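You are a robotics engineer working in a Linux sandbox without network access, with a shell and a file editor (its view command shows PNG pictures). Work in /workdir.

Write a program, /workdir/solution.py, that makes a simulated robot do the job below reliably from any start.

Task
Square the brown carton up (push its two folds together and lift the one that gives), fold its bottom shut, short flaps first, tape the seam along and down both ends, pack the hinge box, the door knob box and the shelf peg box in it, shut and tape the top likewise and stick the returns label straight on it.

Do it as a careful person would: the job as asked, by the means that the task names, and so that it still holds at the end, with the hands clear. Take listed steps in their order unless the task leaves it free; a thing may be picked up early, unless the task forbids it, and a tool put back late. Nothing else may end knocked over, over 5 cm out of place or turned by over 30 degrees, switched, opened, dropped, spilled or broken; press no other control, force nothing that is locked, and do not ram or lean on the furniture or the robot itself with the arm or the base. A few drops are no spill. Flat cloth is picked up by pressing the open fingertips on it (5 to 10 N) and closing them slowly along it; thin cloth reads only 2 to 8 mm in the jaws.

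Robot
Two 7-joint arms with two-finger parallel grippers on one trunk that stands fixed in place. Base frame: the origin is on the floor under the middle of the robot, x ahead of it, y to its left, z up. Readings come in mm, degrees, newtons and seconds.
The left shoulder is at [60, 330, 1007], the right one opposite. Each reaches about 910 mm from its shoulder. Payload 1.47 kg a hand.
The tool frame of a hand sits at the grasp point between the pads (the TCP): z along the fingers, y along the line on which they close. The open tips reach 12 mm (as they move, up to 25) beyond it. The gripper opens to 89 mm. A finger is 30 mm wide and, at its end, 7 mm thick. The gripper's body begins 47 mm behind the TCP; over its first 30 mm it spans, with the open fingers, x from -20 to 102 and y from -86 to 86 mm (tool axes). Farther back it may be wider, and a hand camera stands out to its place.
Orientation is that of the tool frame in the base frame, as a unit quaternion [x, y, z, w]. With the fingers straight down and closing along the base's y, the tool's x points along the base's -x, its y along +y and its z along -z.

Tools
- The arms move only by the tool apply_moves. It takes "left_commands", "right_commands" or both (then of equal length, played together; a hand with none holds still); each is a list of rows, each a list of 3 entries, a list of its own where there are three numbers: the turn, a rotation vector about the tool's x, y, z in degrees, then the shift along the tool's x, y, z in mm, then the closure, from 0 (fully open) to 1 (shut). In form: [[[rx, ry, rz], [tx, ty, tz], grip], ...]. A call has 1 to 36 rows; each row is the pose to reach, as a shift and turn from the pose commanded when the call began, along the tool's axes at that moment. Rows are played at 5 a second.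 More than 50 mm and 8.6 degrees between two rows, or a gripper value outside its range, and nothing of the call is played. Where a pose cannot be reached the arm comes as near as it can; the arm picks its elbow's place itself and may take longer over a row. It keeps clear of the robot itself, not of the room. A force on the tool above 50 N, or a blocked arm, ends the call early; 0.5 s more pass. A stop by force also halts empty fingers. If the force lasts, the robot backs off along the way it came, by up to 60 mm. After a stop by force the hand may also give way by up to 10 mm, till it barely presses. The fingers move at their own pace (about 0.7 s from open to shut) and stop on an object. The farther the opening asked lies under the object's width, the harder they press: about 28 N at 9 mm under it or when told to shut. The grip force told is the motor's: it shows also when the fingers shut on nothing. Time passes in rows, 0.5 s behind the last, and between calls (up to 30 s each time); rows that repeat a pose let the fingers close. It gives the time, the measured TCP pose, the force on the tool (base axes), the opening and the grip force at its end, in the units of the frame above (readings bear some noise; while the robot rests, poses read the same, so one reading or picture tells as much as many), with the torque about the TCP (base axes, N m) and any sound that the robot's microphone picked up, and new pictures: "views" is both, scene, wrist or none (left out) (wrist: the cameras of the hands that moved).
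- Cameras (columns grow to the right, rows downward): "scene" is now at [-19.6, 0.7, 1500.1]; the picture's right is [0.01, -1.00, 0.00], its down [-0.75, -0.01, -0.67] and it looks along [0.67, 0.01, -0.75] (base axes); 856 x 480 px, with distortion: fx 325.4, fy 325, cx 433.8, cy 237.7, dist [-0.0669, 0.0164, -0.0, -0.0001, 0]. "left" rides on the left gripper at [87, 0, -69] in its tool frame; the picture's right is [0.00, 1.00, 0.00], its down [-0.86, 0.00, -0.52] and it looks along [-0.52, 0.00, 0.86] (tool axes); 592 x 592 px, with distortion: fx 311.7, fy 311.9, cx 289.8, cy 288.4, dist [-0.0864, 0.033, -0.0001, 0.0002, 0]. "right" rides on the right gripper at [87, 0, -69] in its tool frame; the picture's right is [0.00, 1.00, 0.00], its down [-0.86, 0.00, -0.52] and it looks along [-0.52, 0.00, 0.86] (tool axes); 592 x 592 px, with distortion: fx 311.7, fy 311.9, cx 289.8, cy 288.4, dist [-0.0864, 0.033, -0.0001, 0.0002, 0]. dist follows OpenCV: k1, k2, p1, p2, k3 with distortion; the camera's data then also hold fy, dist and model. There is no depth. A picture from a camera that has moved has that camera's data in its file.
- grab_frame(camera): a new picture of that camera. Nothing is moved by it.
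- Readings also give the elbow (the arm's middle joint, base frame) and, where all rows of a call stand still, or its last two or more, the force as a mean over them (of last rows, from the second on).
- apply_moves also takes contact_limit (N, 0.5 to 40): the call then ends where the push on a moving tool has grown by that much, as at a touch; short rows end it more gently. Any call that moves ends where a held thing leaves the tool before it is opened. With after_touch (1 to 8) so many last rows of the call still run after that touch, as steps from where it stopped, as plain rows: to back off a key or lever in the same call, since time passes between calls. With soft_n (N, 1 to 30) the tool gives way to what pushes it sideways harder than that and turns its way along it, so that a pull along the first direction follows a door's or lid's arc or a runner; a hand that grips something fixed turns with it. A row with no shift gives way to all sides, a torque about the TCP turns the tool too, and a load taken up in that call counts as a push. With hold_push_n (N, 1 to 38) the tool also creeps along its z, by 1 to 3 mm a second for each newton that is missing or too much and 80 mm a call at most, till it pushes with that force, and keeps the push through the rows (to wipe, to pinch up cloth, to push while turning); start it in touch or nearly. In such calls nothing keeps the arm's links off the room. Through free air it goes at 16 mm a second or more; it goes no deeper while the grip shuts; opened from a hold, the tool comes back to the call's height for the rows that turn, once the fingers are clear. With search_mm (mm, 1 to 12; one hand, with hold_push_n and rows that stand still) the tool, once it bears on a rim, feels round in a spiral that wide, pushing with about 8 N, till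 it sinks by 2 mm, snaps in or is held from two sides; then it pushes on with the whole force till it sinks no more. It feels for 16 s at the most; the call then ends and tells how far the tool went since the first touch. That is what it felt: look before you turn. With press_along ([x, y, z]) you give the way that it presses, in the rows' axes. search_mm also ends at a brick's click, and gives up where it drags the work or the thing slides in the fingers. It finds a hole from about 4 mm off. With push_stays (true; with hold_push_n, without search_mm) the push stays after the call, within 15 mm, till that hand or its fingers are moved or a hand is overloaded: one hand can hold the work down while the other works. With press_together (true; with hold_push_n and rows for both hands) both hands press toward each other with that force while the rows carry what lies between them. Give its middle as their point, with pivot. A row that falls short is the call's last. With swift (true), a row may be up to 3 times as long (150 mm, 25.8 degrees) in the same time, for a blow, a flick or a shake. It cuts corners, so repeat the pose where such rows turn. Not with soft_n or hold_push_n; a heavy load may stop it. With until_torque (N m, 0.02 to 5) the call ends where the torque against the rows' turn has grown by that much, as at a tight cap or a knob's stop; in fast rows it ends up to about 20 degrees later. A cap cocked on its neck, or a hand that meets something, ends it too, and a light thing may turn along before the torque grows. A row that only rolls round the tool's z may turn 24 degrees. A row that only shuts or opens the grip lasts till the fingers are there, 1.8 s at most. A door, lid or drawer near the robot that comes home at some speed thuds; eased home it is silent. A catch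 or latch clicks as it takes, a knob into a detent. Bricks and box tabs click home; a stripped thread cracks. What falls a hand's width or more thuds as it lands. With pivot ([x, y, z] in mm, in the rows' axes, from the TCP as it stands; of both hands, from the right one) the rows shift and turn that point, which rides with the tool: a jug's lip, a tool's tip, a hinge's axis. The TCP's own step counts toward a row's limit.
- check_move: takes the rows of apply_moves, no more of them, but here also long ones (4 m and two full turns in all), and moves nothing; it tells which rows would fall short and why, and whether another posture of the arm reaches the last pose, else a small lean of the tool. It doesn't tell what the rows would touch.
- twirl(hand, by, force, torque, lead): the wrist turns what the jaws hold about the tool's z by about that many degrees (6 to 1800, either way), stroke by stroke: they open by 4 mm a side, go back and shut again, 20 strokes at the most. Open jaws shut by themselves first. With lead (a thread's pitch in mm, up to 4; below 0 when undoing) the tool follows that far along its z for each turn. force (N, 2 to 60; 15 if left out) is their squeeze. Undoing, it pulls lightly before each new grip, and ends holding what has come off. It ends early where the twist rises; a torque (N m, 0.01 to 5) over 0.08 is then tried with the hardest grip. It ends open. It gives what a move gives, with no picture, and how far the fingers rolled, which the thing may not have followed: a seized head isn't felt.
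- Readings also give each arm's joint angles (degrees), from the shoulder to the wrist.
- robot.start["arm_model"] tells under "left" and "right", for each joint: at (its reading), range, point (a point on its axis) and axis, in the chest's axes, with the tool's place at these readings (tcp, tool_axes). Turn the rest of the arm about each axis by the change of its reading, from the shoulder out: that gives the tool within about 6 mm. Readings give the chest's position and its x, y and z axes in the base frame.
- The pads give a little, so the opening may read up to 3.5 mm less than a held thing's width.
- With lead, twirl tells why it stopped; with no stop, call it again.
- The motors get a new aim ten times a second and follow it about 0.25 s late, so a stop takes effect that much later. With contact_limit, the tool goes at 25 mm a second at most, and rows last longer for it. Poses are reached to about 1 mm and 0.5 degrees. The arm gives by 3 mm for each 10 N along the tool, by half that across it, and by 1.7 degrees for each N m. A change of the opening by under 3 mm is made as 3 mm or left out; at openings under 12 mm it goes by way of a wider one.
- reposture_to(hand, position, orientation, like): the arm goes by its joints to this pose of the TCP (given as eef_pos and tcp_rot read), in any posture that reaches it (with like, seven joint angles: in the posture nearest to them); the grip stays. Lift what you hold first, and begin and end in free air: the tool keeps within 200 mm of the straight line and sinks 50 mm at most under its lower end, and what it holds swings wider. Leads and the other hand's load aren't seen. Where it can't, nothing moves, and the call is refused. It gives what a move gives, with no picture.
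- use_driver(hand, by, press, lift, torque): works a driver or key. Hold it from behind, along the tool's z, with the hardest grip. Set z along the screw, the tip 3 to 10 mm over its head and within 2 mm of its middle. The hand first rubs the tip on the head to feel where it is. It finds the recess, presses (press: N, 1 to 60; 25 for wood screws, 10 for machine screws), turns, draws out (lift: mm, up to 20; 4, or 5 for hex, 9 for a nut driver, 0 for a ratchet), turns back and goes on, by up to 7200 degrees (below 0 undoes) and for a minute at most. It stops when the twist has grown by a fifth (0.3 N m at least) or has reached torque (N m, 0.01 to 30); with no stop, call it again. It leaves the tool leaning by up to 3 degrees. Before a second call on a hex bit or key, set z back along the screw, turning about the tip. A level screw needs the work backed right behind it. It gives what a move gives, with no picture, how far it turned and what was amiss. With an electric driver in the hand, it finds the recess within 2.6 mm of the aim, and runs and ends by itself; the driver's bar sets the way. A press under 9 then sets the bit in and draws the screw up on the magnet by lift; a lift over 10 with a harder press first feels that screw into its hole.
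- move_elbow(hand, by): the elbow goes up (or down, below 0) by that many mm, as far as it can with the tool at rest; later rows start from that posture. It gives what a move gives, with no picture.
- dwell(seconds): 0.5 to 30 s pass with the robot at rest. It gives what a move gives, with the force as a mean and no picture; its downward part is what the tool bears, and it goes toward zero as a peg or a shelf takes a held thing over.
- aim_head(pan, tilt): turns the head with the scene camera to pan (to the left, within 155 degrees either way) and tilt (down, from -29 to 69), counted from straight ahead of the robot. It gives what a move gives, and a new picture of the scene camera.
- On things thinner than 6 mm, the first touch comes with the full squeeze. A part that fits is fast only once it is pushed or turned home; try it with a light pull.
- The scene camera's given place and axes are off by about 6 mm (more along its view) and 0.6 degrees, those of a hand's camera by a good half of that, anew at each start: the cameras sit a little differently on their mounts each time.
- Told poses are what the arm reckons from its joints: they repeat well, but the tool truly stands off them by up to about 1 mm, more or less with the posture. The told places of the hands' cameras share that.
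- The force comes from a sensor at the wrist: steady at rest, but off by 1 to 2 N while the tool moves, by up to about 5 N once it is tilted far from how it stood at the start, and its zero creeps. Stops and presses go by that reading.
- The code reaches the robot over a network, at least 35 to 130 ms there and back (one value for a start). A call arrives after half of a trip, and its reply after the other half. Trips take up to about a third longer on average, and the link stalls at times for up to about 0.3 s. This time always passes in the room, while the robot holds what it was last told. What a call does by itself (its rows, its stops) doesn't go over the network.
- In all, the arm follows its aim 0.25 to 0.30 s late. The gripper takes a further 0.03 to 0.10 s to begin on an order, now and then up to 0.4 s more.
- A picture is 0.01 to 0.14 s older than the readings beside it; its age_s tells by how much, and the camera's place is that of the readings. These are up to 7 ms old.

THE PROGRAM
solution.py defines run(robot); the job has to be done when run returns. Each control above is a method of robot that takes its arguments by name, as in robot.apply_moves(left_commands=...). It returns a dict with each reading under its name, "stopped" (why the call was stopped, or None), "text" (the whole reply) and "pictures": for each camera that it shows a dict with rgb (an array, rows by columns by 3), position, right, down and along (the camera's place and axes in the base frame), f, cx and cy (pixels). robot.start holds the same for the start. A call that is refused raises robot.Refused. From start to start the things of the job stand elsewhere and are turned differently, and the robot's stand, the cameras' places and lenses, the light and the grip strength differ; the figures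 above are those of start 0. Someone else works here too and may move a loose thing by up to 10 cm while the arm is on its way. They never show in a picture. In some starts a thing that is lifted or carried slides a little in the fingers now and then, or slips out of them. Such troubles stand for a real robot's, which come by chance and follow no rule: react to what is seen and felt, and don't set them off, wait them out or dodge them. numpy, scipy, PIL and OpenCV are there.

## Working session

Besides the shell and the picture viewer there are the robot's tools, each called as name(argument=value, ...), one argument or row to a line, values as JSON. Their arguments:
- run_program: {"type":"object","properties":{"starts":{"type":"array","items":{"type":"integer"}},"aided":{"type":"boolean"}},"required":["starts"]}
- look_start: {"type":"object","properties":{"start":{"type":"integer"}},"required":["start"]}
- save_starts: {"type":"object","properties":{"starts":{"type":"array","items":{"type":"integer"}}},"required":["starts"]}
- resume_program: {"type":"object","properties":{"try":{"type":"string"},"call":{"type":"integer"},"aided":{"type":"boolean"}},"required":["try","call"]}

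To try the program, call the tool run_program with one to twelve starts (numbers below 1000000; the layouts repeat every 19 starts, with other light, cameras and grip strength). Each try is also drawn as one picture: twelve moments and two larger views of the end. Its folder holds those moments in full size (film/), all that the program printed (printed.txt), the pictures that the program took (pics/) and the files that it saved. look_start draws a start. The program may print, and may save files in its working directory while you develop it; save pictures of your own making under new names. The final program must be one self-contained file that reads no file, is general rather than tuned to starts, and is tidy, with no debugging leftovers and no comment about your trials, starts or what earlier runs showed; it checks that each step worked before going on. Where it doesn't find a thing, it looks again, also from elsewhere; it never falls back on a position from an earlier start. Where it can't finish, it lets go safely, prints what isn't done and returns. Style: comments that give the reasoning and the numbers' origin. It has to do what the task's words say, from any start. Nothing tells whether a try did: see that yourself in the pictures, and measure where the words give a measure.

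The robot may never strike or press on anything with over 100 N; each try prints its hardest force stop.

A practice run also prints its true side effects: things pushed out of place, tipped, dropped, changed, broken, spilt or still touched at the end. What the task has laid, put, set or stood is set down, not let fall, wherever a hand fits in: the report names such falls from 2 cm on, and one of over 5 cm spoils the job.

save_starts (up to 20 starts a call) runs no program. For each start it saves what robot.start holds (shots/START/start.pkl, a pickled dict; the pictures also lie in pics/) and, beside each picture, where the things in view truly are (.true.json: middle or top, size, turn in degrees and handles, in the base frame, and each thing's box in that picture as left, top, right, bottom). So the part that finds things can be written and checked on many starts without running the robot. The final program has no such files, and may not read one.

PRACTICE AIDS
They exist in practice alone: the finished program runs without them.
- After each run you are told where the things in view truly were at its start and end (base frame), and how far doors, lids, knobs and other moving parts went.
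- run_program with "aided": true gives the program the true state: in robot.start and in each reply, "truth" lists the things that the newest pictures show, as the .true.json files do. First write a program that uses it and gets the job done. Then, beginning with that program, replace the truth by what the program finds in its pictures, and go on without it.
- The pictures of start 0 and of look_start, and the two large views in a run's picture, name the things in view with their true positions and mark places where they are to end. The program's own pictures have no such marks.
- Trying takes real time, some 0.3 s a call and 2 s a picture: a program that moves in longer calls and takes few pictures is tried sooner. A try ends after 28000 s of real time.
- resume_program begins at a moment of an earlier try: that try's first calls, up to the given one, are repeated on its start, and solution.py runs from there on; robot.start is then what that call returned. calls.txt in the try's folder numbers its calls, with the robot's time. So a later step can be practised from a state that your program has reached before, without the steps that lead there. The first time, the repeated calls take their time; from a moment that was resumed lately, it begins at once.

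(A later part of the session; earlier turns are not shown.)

run_program(
  starts=[101,102,103,105,107,108,109,110,112,114,117,118],
)

```text
start 101: the program ran to its end; ended at 979 s after 526 calls; force stops 0; side effects: none; picture: runs/084_start101/film.png
truly, at the start (base frame, mm): brown carton middle [578.0, -105.0, 722.0], turned -90.0 degrees; hinge box middle [466.0, 127.0, 738.0], turned 111.0 degrees; brown carton inside top [533.0, -105.0, 798.0], turned -90.0 degrees; door knob box middle [574.0, 126.0, 739.0], turned -176.0 degrees; shelf peg box middle [590.0, 293.0, 735.0], turned -9.0 degrees; returns label middle [703.0, 130.0, 795.0], turned -90.0 degrees; brown carton back wall middle [578.0, -255.0, 731.0], turned to 178.0 degrees (shut 90.0, open 0.0); brown carton back top flap middle [667.0, -255.0, 731.0], turned to 0.0 degrees (shut 90.0, open 0.0); brown carton back bottom flap middle [489.0, -255.0, 731.0], turned to 0.0 degrees (shut 90.0, open 0.0); brown carton front top flap middle [667.0, -105.0, 722.0], turned to 0.0 degrees (shut 90.0, open 0.0); brown carton left wall middle [578.0, -70.0, 728.0], turned to 2.0 degrees (shut 90.0, open 0.0); brown carton left top flap middle [663.0, -70.0, 728.0], turned to 0.0 degrees (shut 90.0, open 0.0); label feeder middle [729.0, 130.0, 757.0], turned -90.0 degrees; brown carton front bottom flap middle [489.0, -105.0, 722.0], turned to 0.0 degrees (shut 90.0, open 0.0); brown carton left bottom flap middle [493.0, -70.0, 728.0], turned to 0.0 degrees (shut 90.0, open 0.0); red tape gun middle [612.0, -506.0, 749.0], turned 10.0 degrees
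truly, at the end (base frame, mm): brown carton middle [559.0, -232.0, 772.0], turned 140.0 degrees; returns label middle [585.0, -197.0, 825.0], turned -130.0 degrees; brown carton front top flap middle [583.0, -203.0, 823.0], turned to 90.3 degrees (shut 90.0, open 0.0); brown carton left top flap middle [661.0, -219.0, 819.0], turned to 90.7 degrees (shut 90.0, open 0.0); brown carton right top flap middle [550.0, -123.0, 819.0], turned to 90.0 degrees (shut 90.0, open 0.0); red tape gun middle [609.0, -502.0, 749.0], turned 9.0 degrees; brown carton right wall middle [520.0, -100.0, 772.0], turned to 87.5 degrees (shut 90.0, open 0.0)
truly, parts that move: brown carton back wall turns from 90 (shut) to 0 (open) degrees: 178 at the start, 45 to 178 on the way, 92.5 at the end; brown carton back top flap turns from 90 (shut) to 0 (open) degrees: 0 at the start, -46.7 to 90.4 on the way, 90.3 at the end; brown carton back bottom flap turns from 90 (shut) to 0 (open) degrees: 0 at the start, -7.2 to 90.3 on the way, 90 at the end; brown carton front top flap turns from 90 (shut) to 0 (open) degrees: 0 at the start, -46 to 90.3 on the way, 90.3 at the end; brown carton left wall turns from 90 (shut) to 0 (open) degrees: 2 at the start, 2 to 135 on the way, 87.5 at the end; brown carton left top flap turns from 90 (shut) to 0 (open) degrees: 0 at the start, -1.3 to 167.9 on the way, 90.7 at the end; brown carton front bottom flap turns from 90 (shut) to 0 (open) degrees: 0 at the start, 0 to 90.3 on the way, 90.1 at the end; brown carton left bottom flap turns from 90 (shut) to 0 (open) degrees: 0 at the start, -0.5 to 172 on the way, 89.7 at the end
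The carton is packed, taped and labelled.

start 102: the program ran to its end; ended at 984 s after 539 calls; force stops 0; side effects: none; picture: runs/084_start102/film.png
truly, at the start (base frame, mm): brown carton middle [620.0, -138.0, 722.0], turned -66.0 degrees; hinge box middle [517.0, 65.0, 738.0], turned 7.0 degrees; brown carton inside top [580.0, -156.0, 798.0], turned -66.0 degrees; door knob box middle [642.0, 78.0, 739.0], turned -41.0 degrees; shelf peg box middle [503.0, 158.0, 735.0], turned -90.0 degrees; returns label middle [748.0, 106.0, 795.0], turned -95.0 degrees; brown carton back bottom flap middle [601.0, -311.0, 731.0], turned to 0.0 degrees (shut 90.0, open 0.0); brown carton back wall middle [682.0, -275.0, 731.0], turned to 178.0 degrees (shut 90.0, open 0.0); brown carton front bottom flap middle [539.0, -175.0, 722.0], turned to 0.0 degrees (shut 90.0, open 0.0); brown carton left bottom flap middle [529.0, -141.0, 728.0], turned to 0.0 degrees (shut 90.0, open 0.0); brown carton left wall middle [606.0, -106.0, 728.0], turned to 2.0 degrees (shut 90.0, open 0.0); brown carton back top flap middle [763.0, -239.0, 731.0], turned to 0.0 degrees (shut 90.0, open 0.0); red tape gun middle [662.0, -556.0, 749.0], turned 10.0 degrees; brown carton front top flap middle [702.0, -102.0, 722.0], turned to 0.0 degrees (shut 90.0, open 0.0); brown carton left top flap middle [684.0, -72.0, 728.0], turned to 0.0 degrees (shut 90.0, open 0.0); label feeder middle [774.0, 103.0, 757.0], turned -95.0 degrees
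truly, at the end (base frame, mm): brown carton middle [561.0, -227.0, 772.0], turned 140.0 degrees; returns label middle [587.0, -191.0, 825.0], turned -130.0 degrees; brown carton front top flap middle [586.0, -198.0, 823.0], turned to 90.3 degrees (shut 90.0, open 0.0); brown carton right top flap middle [552.0, -118.0, 819.0], turned to 90.0 degrees (shut 90.0, open 0.0); brown carton left top flap middle [664.0, -214.0, 819.0], turned to 90.1 degrees (shut 90.0, open 0.0); brown carton right wall middle [522.0, -95.0, 772.0], turned to 87.5 degrees (shut 90.0, open 0.0)
truly, parts that move: brown carton back bottom flap turns from 90 (shut) to 0 (open) degrees: 0 at the start, -7 to 90.4 on the way, 90 at the end; brown carton back wall turns from 90 (shut) to 0 (open) degrees: 178 at the start, 45 to 178 on the way, 92.5 at the end; brown carton front bottom flap turns from 90 (shut) to 0 (open) degrees: 0 at the start, -0.8 to 90.3 on the way, 90.1 at the end; brown carton left bottom flap turns from 90 (shut) to 0 (open) degrees: 0 at the start, 0 to 162 on the way, 89.7 at the end; brown carton left wall turns from 90 (shut) to 0 (open) degrees: 2 at the start, 2 to 135 on the way, 87.5 at the end; brown carton back top flap turns from 90 (shut) to 0 (open) degrees: 0 at the start, -45.5 to 90.3 on the way, 90.3 at the end; brown carton front top flap turns from 90 (shut) to 0 (open) degrees: 0 at the start, -45.7 to 90.3 on the way, 90.3 at the end; brown carton left top flap turns from 90 (shut) to 0 (open) degrees: 0 at the start, -1.3 to 168.1 on the way, 90.1 at the end
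The carton is packed, taped and labelled.

start 103: the program ran to its end; ended at 1108 s after 604 calls; force stops 0; side effects: none; picture: runs/084_start103/film.png
truly, at the start (base frame, mm): brown carton middle [691.0, -185.0, 722.0], turned -97.0 degrees; hinge box middle [585.0, 174.0, 738.0], turned -157.0 degrees; brown carton inside top [646.0, -180.0, 798.0], turned -97.0 degrees; door knob box middle [518.0, -54.0, 739.0], turned 45.0 degrees; shelf peg box middle [530.0, 48.0, 735.0], turned -145.0 degrees; returns label middle [713.0, 9.0, 795.0], turned -69.0 degrees; brown carton back bottom flap middle [585.0, -324.0, 731.0], turned to 0.0 degrees (shut 90.0, open 0.0); brown carton front bottom flap middle [602.0, -175.0, 722.0], turned to 0.0 degrees (shut 90.0, open 0.0); brown carton right bottom flap middle [585.0, -359.0, 724.0], turned to -0.0 degrees (shut 90.0, open 0.0); brown carton left bottom flap middle [610.0, -140.0, 728.0], turned to 0.0 degrees (shut 90.0, open 0.0); label feeder middle [737.0, 18.0, 757.0], turned -69.0 degrees; brown carton back wall middle [674.0, -334.0, 731.0], turned to 178.0 degrees (shut 90.0, open 0.0)
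truly, at the end (base frame, mm): brown carton middle [522.0, -373.0, 772.0], turned 139.0 degrees; returns label middle [545.0, -339.0, 825.0], turned -131.0 degrees; brown carton front top flap middle [547.0, -344.0, 823.0], turned to 90.3 degrees (shut 90.0, open 0.0); brown carton right top flap middle [516.0, -264.0, 819.0], turned to 90.0 degrees (shut 90.0, open 0.0); brown carton left top flap middle [625.0, -363.0, 819.0], turned to 90.1 degrees (shut 90.0, open 0.0); brown carton back top flap middle [594.0, -283.0, 823.0], turned to 90.3 degrees (shut 90.0, open 0.0); brown carton right wall middle [487.0, -240.0, 772.0], turned to 87.7 degrees (shut 90.0, open 0.0); brown carton left wall middle [655.0, -387.0, 772.0], turned to 87.7 degrees (shut 90.0, open 0.0); brown carton back wall middle [619.0, -254.0, 772.0], turned to 92.3 degrees (shut 90.0, open 0.0)
truly, parts that move: brown carton back bottom flap turns from 90 (shut) to 0 (open) degrees: 0 at the start, -7.2 to 90.4 on the way, 90 at the end; brown carton front bottom flap turns from 90 (shut) to 0 (open) degrees: 0 at the start, -0.4 to 90.4 on the way, 90.1 at the end; brown carton right bottom flap turns from 90 (shut) to 0 (open) degrees: -0 at the start, -0.4 to 171.9 on the way, 89.8 at the end; brown carton left bottom flap turns from 90 (shut) to 0 (open) degrees: 0 at the start, -0.1 to 162.1 on the way, 89.7 at the end; brown carton back wall turns from 90 (shut) to 0 (open) degrees: 178 at the start, 45 to 178 on the way, 92.3 at the end; brown carton back top flap turns from 90 (shut) to 0 (open) degrees: 0 at the start, -48.2 to 90.3 on the way, 90.3 at the end; brown carton left wall turns from 90 (shut) to 0 (open) degrees: 2 at the start, 2 to 135 on the way, 87.7 at the end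; brown carton left top flap turns from 90 (shut) to 0 (open) degrees: 0 at the start, -1.3 to 167.9 on the way, 90.1 at the end
Trouble in making room at the feeder: the carton is still in the way
The carton is packed, taped and labelled.

start 105: the program ran to its end; ended at 1177 s after 663 calls; force stops 0; side effects: none; picture: runs/084_start105/film.png
truly, at the start (base frame, mm): brown carton middle [645.0, -277.0, 722.0], turned -66.0 degrees; hinge box middle [531.0, -59.0, 738.0], turned 81.0 degrees; brown carton inside top [604.0, -295.0, 798.0], turned -66.0 degrees; door knob box middle [700.0, -18.0, 739.0], turned 169.0 degrees; shelf peg box middle [538.0, 71.0, 735.0], turned 124.0 degrees; returns label middle [787.0, -72.0, 795.0], turned -91.0 degrees; brown carton left bottom flap middle [553.0, -280.0, 728.0], turned to 0.0 degrees (shut 90.0, open 0.0); brown carton front bottom flap middle [564.0, -314.0, 722.0], turned to 0.0 degrees (shut 90.0, open 0.0); label feeder middle [813.0, -72.0, 757.0], turned -91.0 degrees; brown carton left wall middle [631.0, -245.0, 728.0], turned to 2.0 degrees (shut 90.0, open 0.0); brown carton left top flap middle [708.0, -210.0, 728.0], turned to 0.0 degrees (shut 90.0, open 0.0)
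truly, at the end (base frame, mm): brown carton middle [479.0, -334.0, 772.0], turned 134.0 degrees; returns label middle [507.0, -301.0, 825.0], turned -136.0 degrees; brown carton front top flap middle [507.0, -307.0, 823.0], turned to 90.3 degrees (shut 90.0, open 0.0); brown carton left top flap middle [583.0, -332.0, 819.0], turned to 90.1 degrees (shut 90.0, open 0.0); brown carton back top flap middle [558.0, -249.0, 823.0], turned to 90.3 degrees (shut 90.0, open 0.0); brown carton right top flap middle [482.0, -224.0, 819.0], turned to 90.0 degrees (shut 90.0, open 0.0); brown carton left wall middle [610.0, -359.0, 772.0], turned to 87.7 degrees (shut 90.0, open 0.0); brown carton right wall middle [455.0, -198.0, 772.0], turned to 87.7 degrees (shut 90.0, open 0.0); brown carton back wall middle [586.0, -223.0, 772.0], turned to 92.3 degrees (shut 90.0, open 0.0)
truly, parts that move: brown carton left bottom flap turns from 90 (shut) to 0 (open) degrees: 0 at the start, 0 to 165.1 on the way, 89.7 at the end; brown carton front bottom flap turns from 90 (shut) to 0 (open) degrees: 0 at the start, 0 to 90.4 on the way, 90.1 at the end; brown carton left wall turns from 90 (shut) to 0 (open) degrees: 2 at the start, 2 to 135 on the way, 87.7 at the end; brown carton left top flap turns from 90 (shut) to 0 (open) degrees: 0 at the start, -1.3 to 168.2 on the way, 90.1 at the end; brown carton back bottom flap turns from 90 (shut) to 0 (open) degrees: 0 at the start, -7 to 90.3 on the way, 90 at the end; brown carton back wall turns from 90 (shut) to 0 (open) degrees: 178 at the start, 45 to 178 on the way, 92.3 at the end; brown carton back top flap turns from 90 (shut) to 0 (open) degrees: 0 at the start, -47.5 to 90.3 on the way, 90.3 at the end; brown carton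 front top flap turns from 90 (shut) to 0 (open) degrees: 0 at the start, -45.5 to 90.3 on the way, 90.3 at the end
Trouble in clearing room for the carton: the left hand lost what it carried
Trouble in shutting and taping the bottom: the right hand lost what it carried
The carton is packed, taped and labelled.

start 107: the program ran to its end; ended at 984 s after 531 calls; force stops 0; side effects: none; picture: runs/084_start107/film.png
truly, at the start (base frame, mm): brown carton middle [624.0, -149.0, 722.0], turned -87.0 degrees; hinge box middle [648.0, 111.0, 738.0], turned -74.0 degrees; brown carton inside top [579.0, -151.0, 798.0], turned -87.0 degrees; door knob box middle [533.0, 207.0, 739.0], turned 151.0 degrees; shelf peg box middle [677.0, 303.0, 735.0], turned -70.0 degrees; returns label middle [764.0, 102.0, 795.0], turned -111.0 degrees; brown carton back bottom flap middle [542.0, -303.0, 731.0], turned to 0.0 degrees (shut 90.0, open 0.0); brown carton front bottom flap middle [535.0, -153.0, 722.0], turned to 0.0 degrees (shut 90.0, open 0.0); brown carton left bottom flap middle [537.0, -118.0, 728.0], turned to 0.0 degrees (shut 90.0, open 0.0); brown carton back wall middle [630.0, -299.0, 731.0], turned to 178.0 degrees (shut 90.0, open 0.0); brown carton left wall middle [622.0, -114.0, 728.0], turned to 2.0 degrees (shut 90.0, open 0.0); brown carton back top flap middle [719.0, -295.0, 731.0], turned to 0.0 degrees (shut 90.0, open 0.0); brown carton front top flap middle [712.0, -145.0, 722.0], turned to 0.0 degrees (shut 90.0, open 0.0); brown carton left top flap middle [707.0, -110.0, 728.0], turned to 0.0 degrees (shut 90.0, open 0.0); red tape gun middle [662.0, -506.0, 749.0], turned 10.0 degrees
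truly, at the end (base frame, mm): brown carton middle [556.0, -233.0, 772.0], turned 140.0 degrees; returns label middle [583.0, -201.0, 825.0], turned -131.0 degrees; brown carton front top flap middle [581.0, -203.0, 823.0], turned to 90.2 degrees (shut 90.0, open 0.0); brown carton left top flap middle [659.0, -220.0, 819.0], turned to 90.0 degrees (shut 90.0, open 0.0); brown carton right top flap middle [547.0, -123.0, 819.0], turned to 90.1 degrees (shut 90.0, open 0.0); brown carton right wall middle [517.0, -100.0, 772.0], turned to 87.5 degrees (shut 90.0, open 0.0)
truly, parts that move: brown carton back bottom flap turns from 90 (shut) to 0 (open) degrees: 0 at the start, -7.2 to 90.4 on the way, 90 at the end; brown carton front bottom flap turns from 90 (shut) to 0 (open) degrees: 0 at the start, 0 to 90.3 on the way, 90.1 at the end; brown carton left bottom flap turns from 90 (shut) to 0 (open) degrees: 0 at the start, -0.5 to 164.5 on the way, 89.7 at the end; brown carton back wall turns from 90 (shut) to 0 (open) degrees: 178 at the start, 45 to 178 on the way, 92.5 at the end; brown carton left wall turns from 90 (shut) to 0 (open) degrees: 2 at the start, 2 to 135 on the way, 87.5 at the end; brown carton back top flap turns from 90 (shut) to 0 (open) degrees: 0 at the start, -51.9 to 90.3 on the way, 90.3 at the end; brown carton front top flap turns from 90 (shut) to 0 (open) degrees: 0 at the start, -45.5 to 90.3 on the way, 90.2 at the end; brown carton left top flap turns from 90 (shut) to 0 (open) degrees: 0 at the start, -1.3 to 167.7 on the way, 90 at the end
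The carton is packed, taped and labelled.

start 108: the program ran to its end; ended at 997 s after 539 calls; force stops 0; side effects: none; picture: runs/084_start108/film.png
truly, at the start (base frame, mm): brown carton middle [534.0, -228.0, 722.0], turned -65.0 degrees; hinge box middle [549.0, -6.0, 738.0], turned -105.0 degrees; brown carton inside top [494.0, -247.0, 798.0], turned -65.0 degrees; door knob box middle [715.0, 141.0, 739.0], turned 173.0 degrees; shelf peg box middle [451.0, 109.0, 735.0], turned 72.0 degrees; returns label middle [723.0, 14.0, 795.0], turned -90.0 degrees; brown carton back bottom flap middle [517.0, -401.0, 731.0], turned to 0.0 degrees (shut 90.0, open 0.0); brown carton back wall middle [597.0, -364.0, 731.0], turned to 178.0 degrees (shut 90.0, open 0.0); brown carton front bottom flap middle [453.0, -266.0, 722.0], turned to 0.0 degrees (shut 90.0, open 0.0); brown carton left bottom flap middle [442.0, -232.0, 728.0], turned to 0.0 degrees (shut 90.0, open 0.0); brown carton back top flap middle [678.0, -326.0, 731.0], turned to 0.0 degrees (shut 90.0, open 0.0); brown carton left wall middle [519.0, -196.0, 728.0], turned to 2.0 degrees (shut 90.0, open 0.0); red tape gun middle [612.0, -606.0, 749.0], turned 10.0 degrees; brown carton front top flap middle [614.0, -190.0, 722.0], turned to 0.0 degrees (shut 90.0, open 0.0); brown carton left top flap middle [596.0, -160.0, 728.0], turned to 0.0 degrees (shut 90.0, open 0.0); scaled cartridge middle [598.0, 760.0, 757.0], turned -90.0 degrees
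truly, at the end (base frame, mm): brown carton middle [546.0, -296.0, 772.0], turned 142.0 degrees; returns label middle [569.0, -261.0, 825.0], turned -129.0 degrees; brown carton front top flap middle [570.0, -266.0, 823.0], turned to 90.3 degrees (shut 90.0, open 0.0); brown carton left top flap middle [649.0, -281.0, 819.0], turned to 90.0 degrees (shut 90.0, open 0.0); brown carton right top flap middle [535.0, -188.0, 819.0], turned to 90.0 degrees (shut 90.0, open 0.0); brown carton back top flap middle [614.0, -203.0, 823.0], turned to 90.3 degrees (shut 90.0, open 0.0); brown carton left wall middle [679.0, -304.0, 772.0], turned to 88.0 degrees (shut 90.0, open 0.0); brown carton right wall middle [504.0, -165.0, 772.0], turned to 88.0 degrees (shut 90.0, open 0.0)
truly, parts that move: brown carton back bottom flap turns from 90 (shut) to 0 (open) degrees: 0 at the start, -7 to 90.4 on the way, 90 at the end; brown carton back wall turns from 90 (shut) to 0 (open) degrees: 178 at the start, 45 to 178 on the way, 92 at the end; brown carton front bottom flap turns from 90 (shut) to 0 (open) degrees: 0 at the start, -0.3 to 90.4 on the way, 90.1 at the end; brown carton left bottom flap turns from 90 (shut) to 0 (open) degrees: 0 at the start, -0.3 to 165.1 on the way, 89.7 at the end; brown carton back top flap turns from 90 (shut) to 0 (open) degrees: 0 at the start, -48 to 90.3 on the way, 90.3 at the end; brown carton left wall turns from 90 (shut) to 0 (open) degrees: 2 at the start, 2 to 135 on the way, 88 at the end; brown carton front top flap turns from 90 (shut) to 0 (open) degrees: 0 at the start, -45.2 to 90.3 on the way, 90.3 at the end; brown carton left top flap turns from 90 (shut) to 0 (open) degrees: 0 at the start, -1.3 to 167.7 on the way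, 90 at the end
The carton is packed, taped and labelled.

start 109: the program ran to its end; ended at 992 s after 531 calls; force stops 0; side effects: none; picture: runs/084_start109/film.png
truly, at the start (base frame, mm): brown carton middle [563.0, -191.0, 722.0], turned -92.0 degrees; hinge box middle [509.0, 104.0, 738.0], turned -111.0 degrees; brown carton inside top [519.0, -189.0, 798.0], turned -92.0 degrees; door knob box middle [624.0, 134.0, 739.0], turned 128.0 degrees; shelf peg box middle [622.0, 238.0, 735.0], turned -105.0 degrees; returns label middle [786.0, 0.0, 795.0], turned -58.0 degrees; brown carton back bottom flap middle [468.0, -337.0, 731.0], turned to 0.0 degrees (shut 90.0, open 0.0); brown carton front bottom flap middle [474.0, -187.0, 722.0], turned to 0.0 degrees (shut 90.0, open 0.0); brown carton left bottom flap middle [480.0, -152.0, 728.0], turned to 0.0 degrees (shut 90.0, open 0.0); brown carton back wall middle [557.0, -341.0, 731.0], turned to 178.0 degrees (shut 90.0, open 0.0); brown carton left wall middle [565.0, -156.0, 728.0], turned to 2.0 degrees (shut 90.0, open 0.0); brown carton back top flap middle [646.0, -345.0, 731.0], turned to 0.0 degrees (shut 90.0, open 0.0); brown carton front top flap middle [652.0, -195.0, 722.0], turned to 0.0 degrees (shut 90.0, open 0.0); brown carton left top flap middle [649.0, -160.0, 728.0], turned to 0.0 degrees (shut 90.0, open 0.0)
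truly, at the end (base frame, mm): brown carton middle [530.0, -364.0, 772.0], turned 141.0 degrees; returns label middle [548.0, -326.0, 825.0], turned -129.0 degrees; brown carton front top flap middle [554.0, -334.0, 823.0], turned to 90.2 degrees (shut 90.0, open 0.0); brown carton right top flap middle [519.0, -255.0, 819.0], turned to 90.0 degrees (shut 90.0, open 0.0); brown carton left top flap middle [632.0, -349.0, 819.0], turned to 90.0 degrees (shut 90.0, open 0.0); brown carton back top flap middle [597.0, -269.0, 823.0], turned to 90.3 degrees (shut 90.0, open 0.0); brown carton right wall middle [488.0, -232.0, 772.0], turned to 87.5 degrees (shut 90.0, open 0.0); brown carton left wall middle [663.0, -371.0, 772.0], turned to 87.5 degrees (shut 90.0, open 0.0); brown carton back wall middle [621.0, -240.0, 772.0], turned to 92.5 degrees (shut 90.0, open 0.0)
truly, parts that move: brown carton back bottom flap turns from 90 (shut) to 0 (open) degrees: 0 at the start, -6.9 to 90.3 on the way, 90 at the end; brown carton front bottom flap turns from 90 (shut) to 0 (open) degrees: 0 at the start, -0.5 to 90.3 on the way, 90.1 at the end; brown carton left bottom flap turns from 90 (shut) to 0 (open) degrees: 0 at the start, -0.5 to 164.6 on the way, 89.7 at the end; brown carton back wall turns from 90 (shut) to 0 (open) degrees: 178 at the start, 45 to 178 on the way, 92.5 at the end; brown carton left wall turns from 90 (shut) to 0 (open) degrees: 2 at the start, 2 to 135 on the way, 87.5 at the end; brown carton back top flap turns from 90 (shut) to 0 (open) degrees: 0 at the start, -45.2 to 90.3 on the way, 90.3 at the end; brown carton front top flap turns from 90 (shut) to 0 (open) degrees: 0 at the start, -45.1 to 90.3 on the way, 90.2 at the end; brown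 carton left top flap turns from 90 (shut) to 0 (open) degrees: 0 at the start, -1.3 to 167.9 on the way, 90 at the end
The carton is packed, taped and labelled.

start 110: the program ran to its end; ended at 1117 s after 603 calls; force stops 0; side effects: none; picture: runs/084_start110/film.png
truly, at the start (base frame, mm): hinge box middle [535.0, 29.0, 738.0], turned -89.0 degrees; brown carton inside top [581.0, -219.0, 798.0], turned -87.0 degrees; door knob box middle [569.0, 175.0, 739.0], turned -37.0 degrees; shelf peg box middle [736.0, 162.0, 735.0], turned -1.0 degrees; returns label middle [660.0, 10.0, 795.0], turned -76.0 degrees; brown carton back bottom flap middle [544.0, -371.0, 731.0], turned to 0.0 degrees (shut 90.0, open 0.0); brown carton front bottom flap middle [536.0, -221.0, 722.0], turned to 0.0 degrees (shut 90.0, open 0.0); brown carton left bottom flap middle [539.0, -186.0, 728.0], turned to 0.0 degrees (shut 90.0, open 0.0); scaled cartridge middle [648.0, 760.0, 757.0], turned -90.0 degrees; brown carton back wall middle [632.0, -367.0, 731.0], turned to 178.0 degrees (shut 90.0, open 0.0); brown carton left wall middle [623.0, -182.0, 728.0], turned to 2.0 degrees (shut 90.0, open 0.0); new cartridge middle [648.0, 850.0, 757.0], turned -90.0 degrees; brown carton back top flap middle [721.0, -362.0, 731.0], turned to 0.0 degrees (shut 90.0, open 0.0); brown carton left top flap middle [708.0, -178.0, 728.0], turned to 0.0 degrees (shut 90.0, open 0.0); brown carton front top flap middle [714.0, -213.0, 722.0], turned to 0.0 degrees (shut 90.0, open 0.0)
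truly, at the end (base frame, mm): brown carton middle [525.0, -345.0, 772.0], turned 139.0 degrees; returns label middle [548.0, -308.0, 825.0], turned -131.0 degrees; brown carton front top flap middle [550.0, -316.0, 823.0], turned to 90.3 degrees (shut 90.0, open 0.0); brown carton right top flap middle [518.0, -235.0, 819.0], turned to 89.9 degrees (shut 90.0, open 0.0); brown carton left top flap middle [627.0, -334.0, 819.0], turned to 90.0 degrees (shut 90.0, open 0.0); brown carton back top flap middle [596.0, -253.0, 823.0], turned to 90.3 degrees (shut 90.0, open 0.0); brown carton right wall middle [488.0, -211.0, 772.0], turned to 87.5 degrees (shut 90.0, open 0.0); brown carton left wall middle [657.0, -358.0, 772.0], turned to 87.5 degrees (shut 90.0, open 0.0); brown carton back wall middle [621.0, -225.0, 772.0], turned to 92.5 degrees (shut 90.0, open 0.0)
truly, parts that move: brown carton back bottom flap turns from 90 (shut) to 0 (open) degrees: 0 at the start, -7.2 to 90.3 on the way, 90 at the end; brown carton front bottom flap turns from 90 (shut) to 0 (open) degrees: 0 at the start, -0.4 to 90.3 on the way, 90.1 at the end; brown carton left bottom flap turns from 90 (shut) to 0 (open) degrees: 0 at the start, -0.4 to 161.7 on the way, 89.7 at the end; brown carton back wall turns from 90 (shut) to 0 (open) degrees: 178 at the start, 45 to 178 on the way, 92.5 at the end; brown carton left wall turns from 90 (shut) to 0 (open) degrees: 2 at the start, 2 to 135 on the way, 87.5 at the end; brown carton back top flap turns from 90 (shut) to 0 (open) degrees: 0 at the start, -44.6 to 90.3 on the way, 90.3 at the end; brown carton left top flap turns from 90 (shut) to 0 (open) degrees: 0 at the start, -1.6 to 168.2 on the way, 90 at the end; brown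 carton front top flap turns from 90 (shut) to 0 (open) degrees: 0 at the start, -44.3 to 90.3 on the way, 90.3 at the end
Trouble in making room at the feeder: the carton is still in the way
The carton is packed, taped and labelled.

start 112: the program ran to its end; ended at 976 s after 520 calls; force stops 0; side effects: none; picture: runs/084_start112/film.png
truly, at the start (base frame, mm): brown carton middle [571.0, -130.0, 722.0], turned -94.0 degrees; hinge box middle [448.0, 158.0, 738.0], turned -60.0 degrees; brown carton inside top [526.0, -127.0, 798.0], turned -94.0 degrees; door knob box middle [541.0, 124.0, 739.0], turned -77.0 degrees; shelf peg box middle [644.0, 239.0, 735.0], turned 132.0 degrees; returns label middle [703.0, 130.0, 795.0], turned -90.0 degrees; brown carton back wall middle [561.0, -279.0, 731.0], turned to 178.0 degrees (shut 90.0, open 0.0); brown carton back top flap middle [649.0, -285.0, 731.0], turned to 0.0 degrees (shut 90.0, open 0.0); brown carton back bottom flap middle [472.0, -273.0, 731.0], turned to 0.0 degrees (shut 90.0, open 0.0); brown carton left wall middle [573.0, -95.0, 728.0], turned to 2.0 degrees (shut 90.0, open 0.0); brown carton front top flap middle [659.0, -136.0, 722.0], turned to 0.0 degrees (shut 90.0, open 0.0); brown carton left top flap middle [658.0, -100.0, 728.0], turned to 0.0 degrees (shut 90.0, open 0.0); brown carton front bottom flap middle [482.0, -124.0, 722.0], turned to 0.0 degrees (shut 90.0, open 0.0); brown carton left bottom flap middle [488.0, -89.0, 728.0], turned to 0.0 degrees (shut 90.0, open 0.0); red tape gun middle [612.0, -506.0, 749.0], turned 10.0 degrees; carton leaflet middle [957.0, -180.0, 853.0], turned -90.0 degrees
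truly, at the end (base frame, mm): brown carton middle [553.0, -235.0, 772.0], turned 139.0 degrees; returns label middle [579.0, -204.0, 825.0], turned -132.0 degrees; brown carton front top flap middle [578.0, -207.0, 823.0], turned to 90.3 degrees (shut 90.0, open 0.0); brown carton left top flap middle [656.0, -225.0, 819.0], turned to 90.5 degrees (shut 90.0, open 0.0); brown carton right top flap middle [546.0, -126.0, 819.0], turned to 90.1 degrees (shut 90.0, open 0.0); red tape gun middle [617.0, -507.0, 749.0], turned 10.0 degrees; brown carton right wall middle [516.0, -102.0, 772.0], turned to 87.5 degrees (shut 90.0, open 0.0); brown carton back top flap middle [624.0, -144.0, 823.0], turned to 90.3 degrees (shut 90.0, open 0.0)
truly, parts that move: brown carton back wall turns from 90 (shut) to 0 (open) degrees: 178 at the start, 45 to 178 on the way, 92.5 at the end; brown carton back top flap turns from 90 (shut) to 0 (open) degrees: 0 at the start, -48.5 to 90.3 on the way, 90.3 at the end; brown carton back bottom flap turns from 90 (shut) to 0 (open) degrees: 0 at the start, -7 to 90.3 on the way, 90 at the end; brown carton left wall turns from 90 (shut) to 0 (open) degrees: 2 at the start, 2 to 135 on the way, 87.5 at the end; brown carton front top flap turns from 90 (shut) to 0 (open) degrees: 0 at the start, -44.2 to 90.3 on the way, 90.3 at the end; brown carton left top flap turns from 90 (shut) to 0 (open) degrees: 0 at the start, -1.6 to 168.2 on the way, 90.5 at the end; brown carton front bottom flap turns from 90 (shut) to 0 (open) degrees: 0 at the start, 0 to 90.3 on the way, 90.1 at the end; brown carton left bottom flap turns from 90 (shut) to 0 (open) degrees: 0 at the start, -0.2 to 165 on the way, 89.7 at the end
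The carton is packed, taped and labelled.

start 114: the program ran to its end; ended at 973 s after 529 calls; force stops 0; side effects: none; picture: runs/084_start114/film.png
truly, at the start (base frame, mm): brown carton middle [629.0, -155.0, 722.0], turned -90.0 degrees; hinge box middle [530.0, 106.0, 738.0], turned -142.0 degrees; brown carton inside top [584.0, -155.0, 798.0], turned -90.0 degrees; door knob box middle [532.0, 223.0, 739.0], turned 119.0 degrees; shelf peg box middle [667.0, 103.0, 735.0], turned 161.0 degrees; returns label middle [791.0, 58.0, 795.0], turned -121.0 degrees; brown carton left bottom flap middle [544.0, -120.0, 728.0], turned to 0.0 degrees (shut 90.0, open 0.0); brown carton front bottom flap middle [540.0, -155.0, 722.0], turned to 0.0 degrees (shut 90.0, open 0.0); label feeder middle [813.0, 45.0, 757.0], turned -121.0 degrees; brown carton back bottom flap middle [539.0, -305.0, 731.0], turned to 0.0 degrees (shut 90.0, open 0.0); brown carton left wall middle [629.0, -120.0, 728.0], turned to 2.0 degrees (shut 90.0, open 0.0); brown carton back wall middle [628.0, -305.0, 731.0], turned to 178.0 degrees (shut 90.0, open 0.0); brown carton left top flap middle [714.0, -120.0, 728.0], turned to 0.0 degrees (shut 90.0, open 0.0); brown carton front top flap middle [717.0, -155.0, 722.0], turned to 0.0 degrees (shut 90.0, open 0.0)
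truly, at the end (base frame, mm): brown carton middle [555.0, -231.0, 772.0], turned 140.0 degrees; returns label middle [581.0, -194.0, 825.0], turned -130.0 degrees; brown carton front top flap middle [580.0, -201.0, 823.0], turned to 90.3 degrees (shut 90.0, open 0.0); brown carton right top flap middle [547.0, -122.0, 819.0], turned to 90.0 degrees (shut 90.0, open 0.0); brown carton left top flap middle [658.0, -218.0, 819.0], turned to 90.1 degrees (shut 90.0, open 0.0); brown carton right wall middle [516.0, -98.0, 772.0], turned to 88.0 degrees (shut 90.0, open 0.0)
truly, parts that move: brown carton left bottom flap turns from 90 (shut) to 0 (open) degrees: 0 at the start, 0 to 165.2 on the way, 89.7 at the end; brown carton front bottom flap turns from 90 (shut) to 0 (open) degrees: 0 at the start, -0.4 to 90.3 on the way, 90.1 at the end; brown carton back bottom flap turns from 90 (shut) to 0 (open) degrees: 0 at the start, -7 to 90.3 on the way, 90 at the end; brown carton left wall turns from 90 (shut) to 0 (open) degrees: 2 at the start, 2 to 135 on the way, 88 at the end; brown carton back wall turns from 90 (shut) to 0 (open) degrees: 178 at the start, 45 to 178 on the way, 92 at the end; brown carton left top flap turns from 90 (shut) to 0 (open) degrees: 0 at the start, -1.5 to 168 on the way, 90.1 at the end; brown carton front top flap turns from 90 (shut) to 0 (open) degrees: 0 at the start, -45.6 to 90.3 on the way, 90.3 at the end; brown carton back top flap turns from 90 (shut) to 0 (open) degrees: 0 at the start, -46.7 to 90.3 on the way, 90.3 at the end
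Trouble in shutting and taping the bottom: the right hand lost what it carried
The carton is packed, taped and labelled.

start 117: the program ran to its end; ended at 1163 s after 622 calls; force stops 0; side effects: none; picture: runs/084_start117/film.png
truly, at the start (base frame, mm): brown carton middle [660.0, -213.0, 722.0], turned -90.0 degrees; hinge box middle [632.0, 4.0, 738.0], turned -158.0 degrees; brown carton inside top [615.0, -213.0, 798.0], turned -90.0 degrees; door knob box middle [641.0, 107.0, 739.0], turned -49.0 degrees; shelf peg box middle [813.0, 167.0, 735.0], turned 23.0 degrees; returns label middle [840.0, 49.0, 795.0], turned -86.0 degrees; brown carton left bottom flap middle [575.0, -179.0, 728.0], turned to 0.0 degrees (shut 90.0, open 0.0); brown carton front bottom flap middle [571.0, -214.0, 722.0], turned to 0.0 degrees (shut 90.0, open 0.0); brown carton back bottom flap middle [572.0, -364.0, 731.0], turned to 0.0 degrees (shut 90.0, open 0.0); brown carton left wall middle [660.0, -178.0, 728.0], turned to 2.0 degrees (shut 90.0, open 0.0); brown carton back wall middle [661.0, -363.0, 731.0], turned to 178.0 degrees (shut 90.0, open 0.0); brown carton left top flap middle [745.0, -177.0, 728.0], turned to 0.0 degrees (shut 90.0, open 0.0); brown carton front top flap middle [749.0, -212.0, 722.0], turned to 0.0 degrees (shut 90.0, open 0.0); brown carton back top flap middle [750.0, -362.0, 731.0], turned to 0.0 degrees (shut 90.0, open 0.0)
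truly, at the end (base frame, mm): brown carton middle [587.0, -269.0, 772.0], turned 141.0 degrees; returns label middle [607.0, -233.0, 825.0], turned -129.0 degrees; brown carton front top flap middle [611.0, -239.0, 823.0], turned to 90.2 degrees (shut 90.0, open 0.0); brown carton right top flap middle [576.0, -160.0, 819.0], turned to 90.0 degrees (shut 90.0, open 0.0); brown carton left top flap middle [690.0, -254.0, 819.0], turned to 90.4 degrees (shut 90.0, open 0.0); brown carton back top flap middle [655.0, -175.0, 823.0], turned to 90.3 degrees (shut 90.0, open 0.0)
truly, parts that move: brown carton left bottom flap turns from 90 (shut) to 0 (open) degrees: 0 at the start, -0.7 to 164.7 on the way, 89.7 at the end; brown carton front bottom flap turns from 90 (shut) to 0 (open) degrees: 0 at the start, -0.3 to 90.3 on the way, 90 at the end; brown carton back bottom flap turns from 90 (shut) to 0 (open) degrees: 0 at the start, -6.9 to 90.4 on the way, 90 at the end; brown carton left wall turns from 90 (shut) to 0 (open) degrees: 2 at the start, 2 to 135 on the way, 87.8 at the end; brown carton back wall turns from 90 (shut) to 0 (open) degrees: 178 at the start, 45 to 178 on the way, 92.2 at the end; brown carton left top flap turns from 90 (shut) to 0 (open) degrees: 0 at the start, -1.3 to 168.4 on the way, 90.4 at the end; brown carton front top flap turns from 90 (shut) to 0 (open) degrees: 0 at the start, -45.3 to 90.3 on the way, 90.2 at the end; brown carton back top flap turns from 90 (shut) to 0 (open) degrees: 0 at the start, -46.2 to 90.4 on the way, 90.3 at the end
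Trouble in shutting and taping the top: the gun sits askew in the fingers
The carton is packed, taped and labelled.

start 118: the program ran to its end; ended at 992 s after 532 calls; force stops 0; side effects: none; picture: runs/084_start118/film.png
truly, at the start (base frame, mm): brown carton middle [638.0, 4.0, 722.0], turned -79.0 degrees; hinge box middle [469.0, 190.0, 738.0], turned 71.0 degrees; brown carton inside top [594.0, -4.0, 798.0], turned -79.0 degrees; door knob box middle [567.0, 163.0, 739.0], turned -3.0 degrees; shelf peg box middle [533.0, 310.0, 735.0], turned 56.0 degrees; returns label middle [703.0, 215.0, 795.0], turned -92.0 degrees; brown carton back bottom flap middle [579.0, -160.0, 731.0], turned to 0.0 degrees (shut 90.0, open 0.0); brown carton front bottom flap middle [550.0, -13.0, 722.0], turned to 0.0 degrees (shut 90.0, open 0.0); brown carton left bottom flap middle [547.0, 23.0, 728.0], turned to 0.0 degrees (shut 90.0, open 0.0); brown carton back wall middle [666.0, -143.0, 731.0], turned to 178.0 degrees (shut 90.0, open 0.0); brown carton left wall middle [631.0, 39.0, 728.0], turned to 2.0 degrees (shut 90.0, open 0.0); brown carton back top flap middle [753.0, -126.0, 731.0], turned to 0.0 degrees (shut 90.0, open 0.0); brown carton front top flap middle [725.0, 21.0, 722.0], turned to 0.0 degrees (shut 90.0, open 0.0); brown carton left top flap middle [714.0, 55.0, 728.0], turned to 0.0 degrees (shut 90.0, open 0.0)
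truly, at the end (base frame, mm): brown carton middle [559.0, -230.0, 772.0], turned 140.0 degrees; returns label middle [588.0, -200.0, 825.0], turned -130.0 degrees; brown carton front top flap middle [583.0, -201.0, 823.0], turned to 90.3 degrees (shut 90.0, open 0.0); brown carton right top flap middle [549.0, -122.0, 819.0], turned to 90.0 degrees (shut 90.0, open 0.0); red tape gun middle [612.0, -457.0, 749.0], turned 11.0 degrees; brown carton left top flap middle [661.0, -217.0, 819.0], turned to 90.0 degrees (shut 90.0, open 0.0); brown carton right wall middle [519.0, -98.0, 772.0], turned to 87.9 degrees (shut 90.0, open 0.0)
truly, parts that move: brown carton back bottom flap turns from 90 (shut) to 0 (open) degrees: 0 at the start, -7.2 to 90.3 on the way, 90 at the end; brown carton front bottom flap turns from 90 (shut) to 0 (open) degrees: 0 at the start, -9.1 to 90.4 on the way, 90.1 at the end; brown carton left bottom flap turns from 90 (shut) to 0 (open) degrees: 0 at the start, 0 to 164.9 on the way, 89.7 at the end; brown carton back wall turns from 90 (shut) to 0 (open) degrees: 178 at the start, 45 to 178 on the way, 92.1 at the end; brown carton left wall turns from 90 (shut) to 0 (open) degrees: 2 at the start, 2 to 135 on the way, 87.9 at the end; brown carton back top flap turns from 90 (shut) to 0 (open) degrees: 0 at the start, -50.5 to 90.3 on the way, 90.3 at the end; brown carton front top flap turns from 90 (shut) to 0 (open) degrees: 0 at the start, -45.4 to 90.3 on the way, 90.3 at the end; brown carton left top flap turns from 90 (shut) to 0 (open) degrees: 0 at the start, -1.5 to 167.8 on the way, 90 at the end
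The carton is packed, taped and labelled.
```

```bash
cd /workdir; md5sum solution.py; ls runs/084_start101; ls runs/084_start101/pics | wc -l; ls runs/084_start101/pics | head -6; cat runs/084_start101/pics/$(ls runs/084_start101/pics | grep json | tail -1) | head -c 700; echo; head -5 runs/084_start101/calls.txt
```

```text
896b79c447fef913ec87245f1f0f1603  solution.py
calls.txt
film
film.png
pics
printed.txt
solution.py
202
000_left.json
000_left.png
000_right.json
000_right.png
000_scene.json
000_scene.png
{"position": [-23.0, -16.8, 1497.7], "right": [-0.2087, -0.978, 0.0], "down": [-0.7491, 0.1599, -0.6428], "along": [0.6287, -0.1342, -0.766], "f": 402.3, "cx": 433.8, "cy": 237.7, "fy": 401.9, "dist": [-0.0669, 0.0164, -0.0, -0.0001, 0], "model": "radial", "age_s": 0.028}
1 1.2 s aim_head
2 3.3 s apply_moves
3 5.1 s reposture_to
4 6.8 s reposture_to
5 8.4 s reposture_to
```

```bash
cd /workdir; md5sum solution.py; wc -l solution.py; ls runs | tail -15; cat dev/mont.py; cat runs/084_start105/printed.txt
```

```text
896b79c447fef913ec87245f1f0f1603  solution.py
1915 solution.py
083_start65
083_start71
083_start72
084_start101
084_start102
084_start103
084_start105
084_start107
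084_start108
084_start109
084_start110
084_start112
084_start114
084_start117
084_start118
import sys,cv2,numpy as np,glob,os
# usage: mont.py out cols scale files...
out,cols,sc=sys.argv[1],int(sys.argv[2]),float(sys.argv[3])
ims=[]
for f in sys.argv[4:]:
    crop=None
    if '@' in f: f,c=f.split('@'); crop=list(map(int,c.split(',')))
    im=cv2.imread(f) if os.path.exists(f) else None
    if im is None: continue
    if crop: im=im[crop[1]:crop[3],crop[0]:crop[2]]
    im=cv2.resize(im,None,fx=sc,fy=sc,interpolation=cv2.INTER_CUBIC if sc>1 else cv2.INTER_AREA)
    cv2.putText(im,os.path.basename(f)[:-4],(4,16),0,0.55,(0,0,0),3);cv2.putText(im,os.path.basename(f)[:-4],(4,16),0,0.55,(0,255,255),1)
    ims.append(im)
if not ims: ims=[np.zeros((40,40,3),np.uint8)]
H=max(i.shape[0] for i in ims);W=max(i.shape[1] for i in ims)
ims=[np.pad(i,((0,H-i.shape[0]),(0,W-i.shape[1]),(0,0))) for i in ims]
while len(ims)%cols: ims.append(ims[0]*0)
cv2.imwrite('/workdir/v/'+out+'.png',np.vstack([np.hstack(ims[k:k+cols]) for k in range(0,len(ims),cols)]))
Trouble in clearing room for the carton: the left hand lost what it carried
Trouble in shutting and taping the bottom: the right hand lost what it carried
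The carton is packed, taped and labelled.
```

```bash
cd /workdir; md5sum solution.py; cat src/0*.py | md5sum; ls runs/084_start105 runs/084_start105/film; ls runs/084_start105/pics | grep png | tr '\n' ' '
```

```text
896b79c447fef913ec87245f1f0f1603  solution.py
896b79c447fef913ec87245f1f0f1603  -
runs/084_start105:
calls.txt
film
film.png
pics
printed.txt
solution.py

runs/084_start105/film:
00_0s.png
01_41s.png
02_108s.png
03_164s.png
04_245s.png
05_449s.png
06_539s.png
07_668s.png
08_776s.png
09_935s.png
10_1142s.png
11_1177s.png
000_left.png 000_right.png 000_scene.png 001_scene.png 011_left.png 012_right.png 014_left.png 015_right.png 018_left.png 019_right.png 022_scene.png 026_left.png 030_left.png 033_left.png 046_left.png 051_left.png 054_left.png 058_left.png 071_left.png 072_right.png 075_left.png 076_right.png 078_left.png 079_right.png 083_scene.png 087_left.png 090_left.png 094_left.png 106_left.png 110_left.png 113_left.png 116_left.png 128_left.png 132_left.png 133_right.png 134_scene.png 148_left.png 149_right.png 150_scene.png 174_left.png 175_right.png 176_scene.png 195_left.png 196_right.png 197_scene.png 209_left.png 210_right.png 211_scene.png 228_left.png 229_right.png 230_scene.png 249_left.png 250_right.png 251_scene.png 254_right.png 268_right.png 269_scene.png 272_right.png 277_right.png 279_right.png 288_right.png 340_left.png 341_right.png 343_left.png 344_right.png 346_left.png 347_right.png 350_scene.png 363_left.png 364_right.png 366_left.png 367_right.png 369_left.png 370_right.png 373_scene.png 376_left.png 377_right.png 378_scene.png 382_right.png 386_right.png 388_right.png 412_left.png 413_right.png 414_scene.png 423_left.png 424_right.png 425_scene.png 434_left.png 435_right.png 436_scene.png 445_left.png 448_left.png 451_left.png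 456_left.png 457_right.png 458_scene.png 465_left.png 470_left.png 473_left.png 476_left.png 481_left.png 482_right.png 483_scene.png 490_left.png 496_left.png 499_left.png 502_left.png 507_left.png 508_right.png 509_scene.png 516_left.png 530_left.png 531_right.png 532_scene.png 552_left.png 553_right.png 554_scene.png 557_right.png 574_right.png 575_scene.png 578_right.png 583_right.png 585_right.png 593_right.png 643_left.png 644_right.png 645_scene.png 649_right.png 658_left.png 659_right.png 660_scene.png 667_left.png 668_scene.png 681_left.png 682_right.png 683_scene.png 706_left.png 707_right.png 708_scene.png 
```

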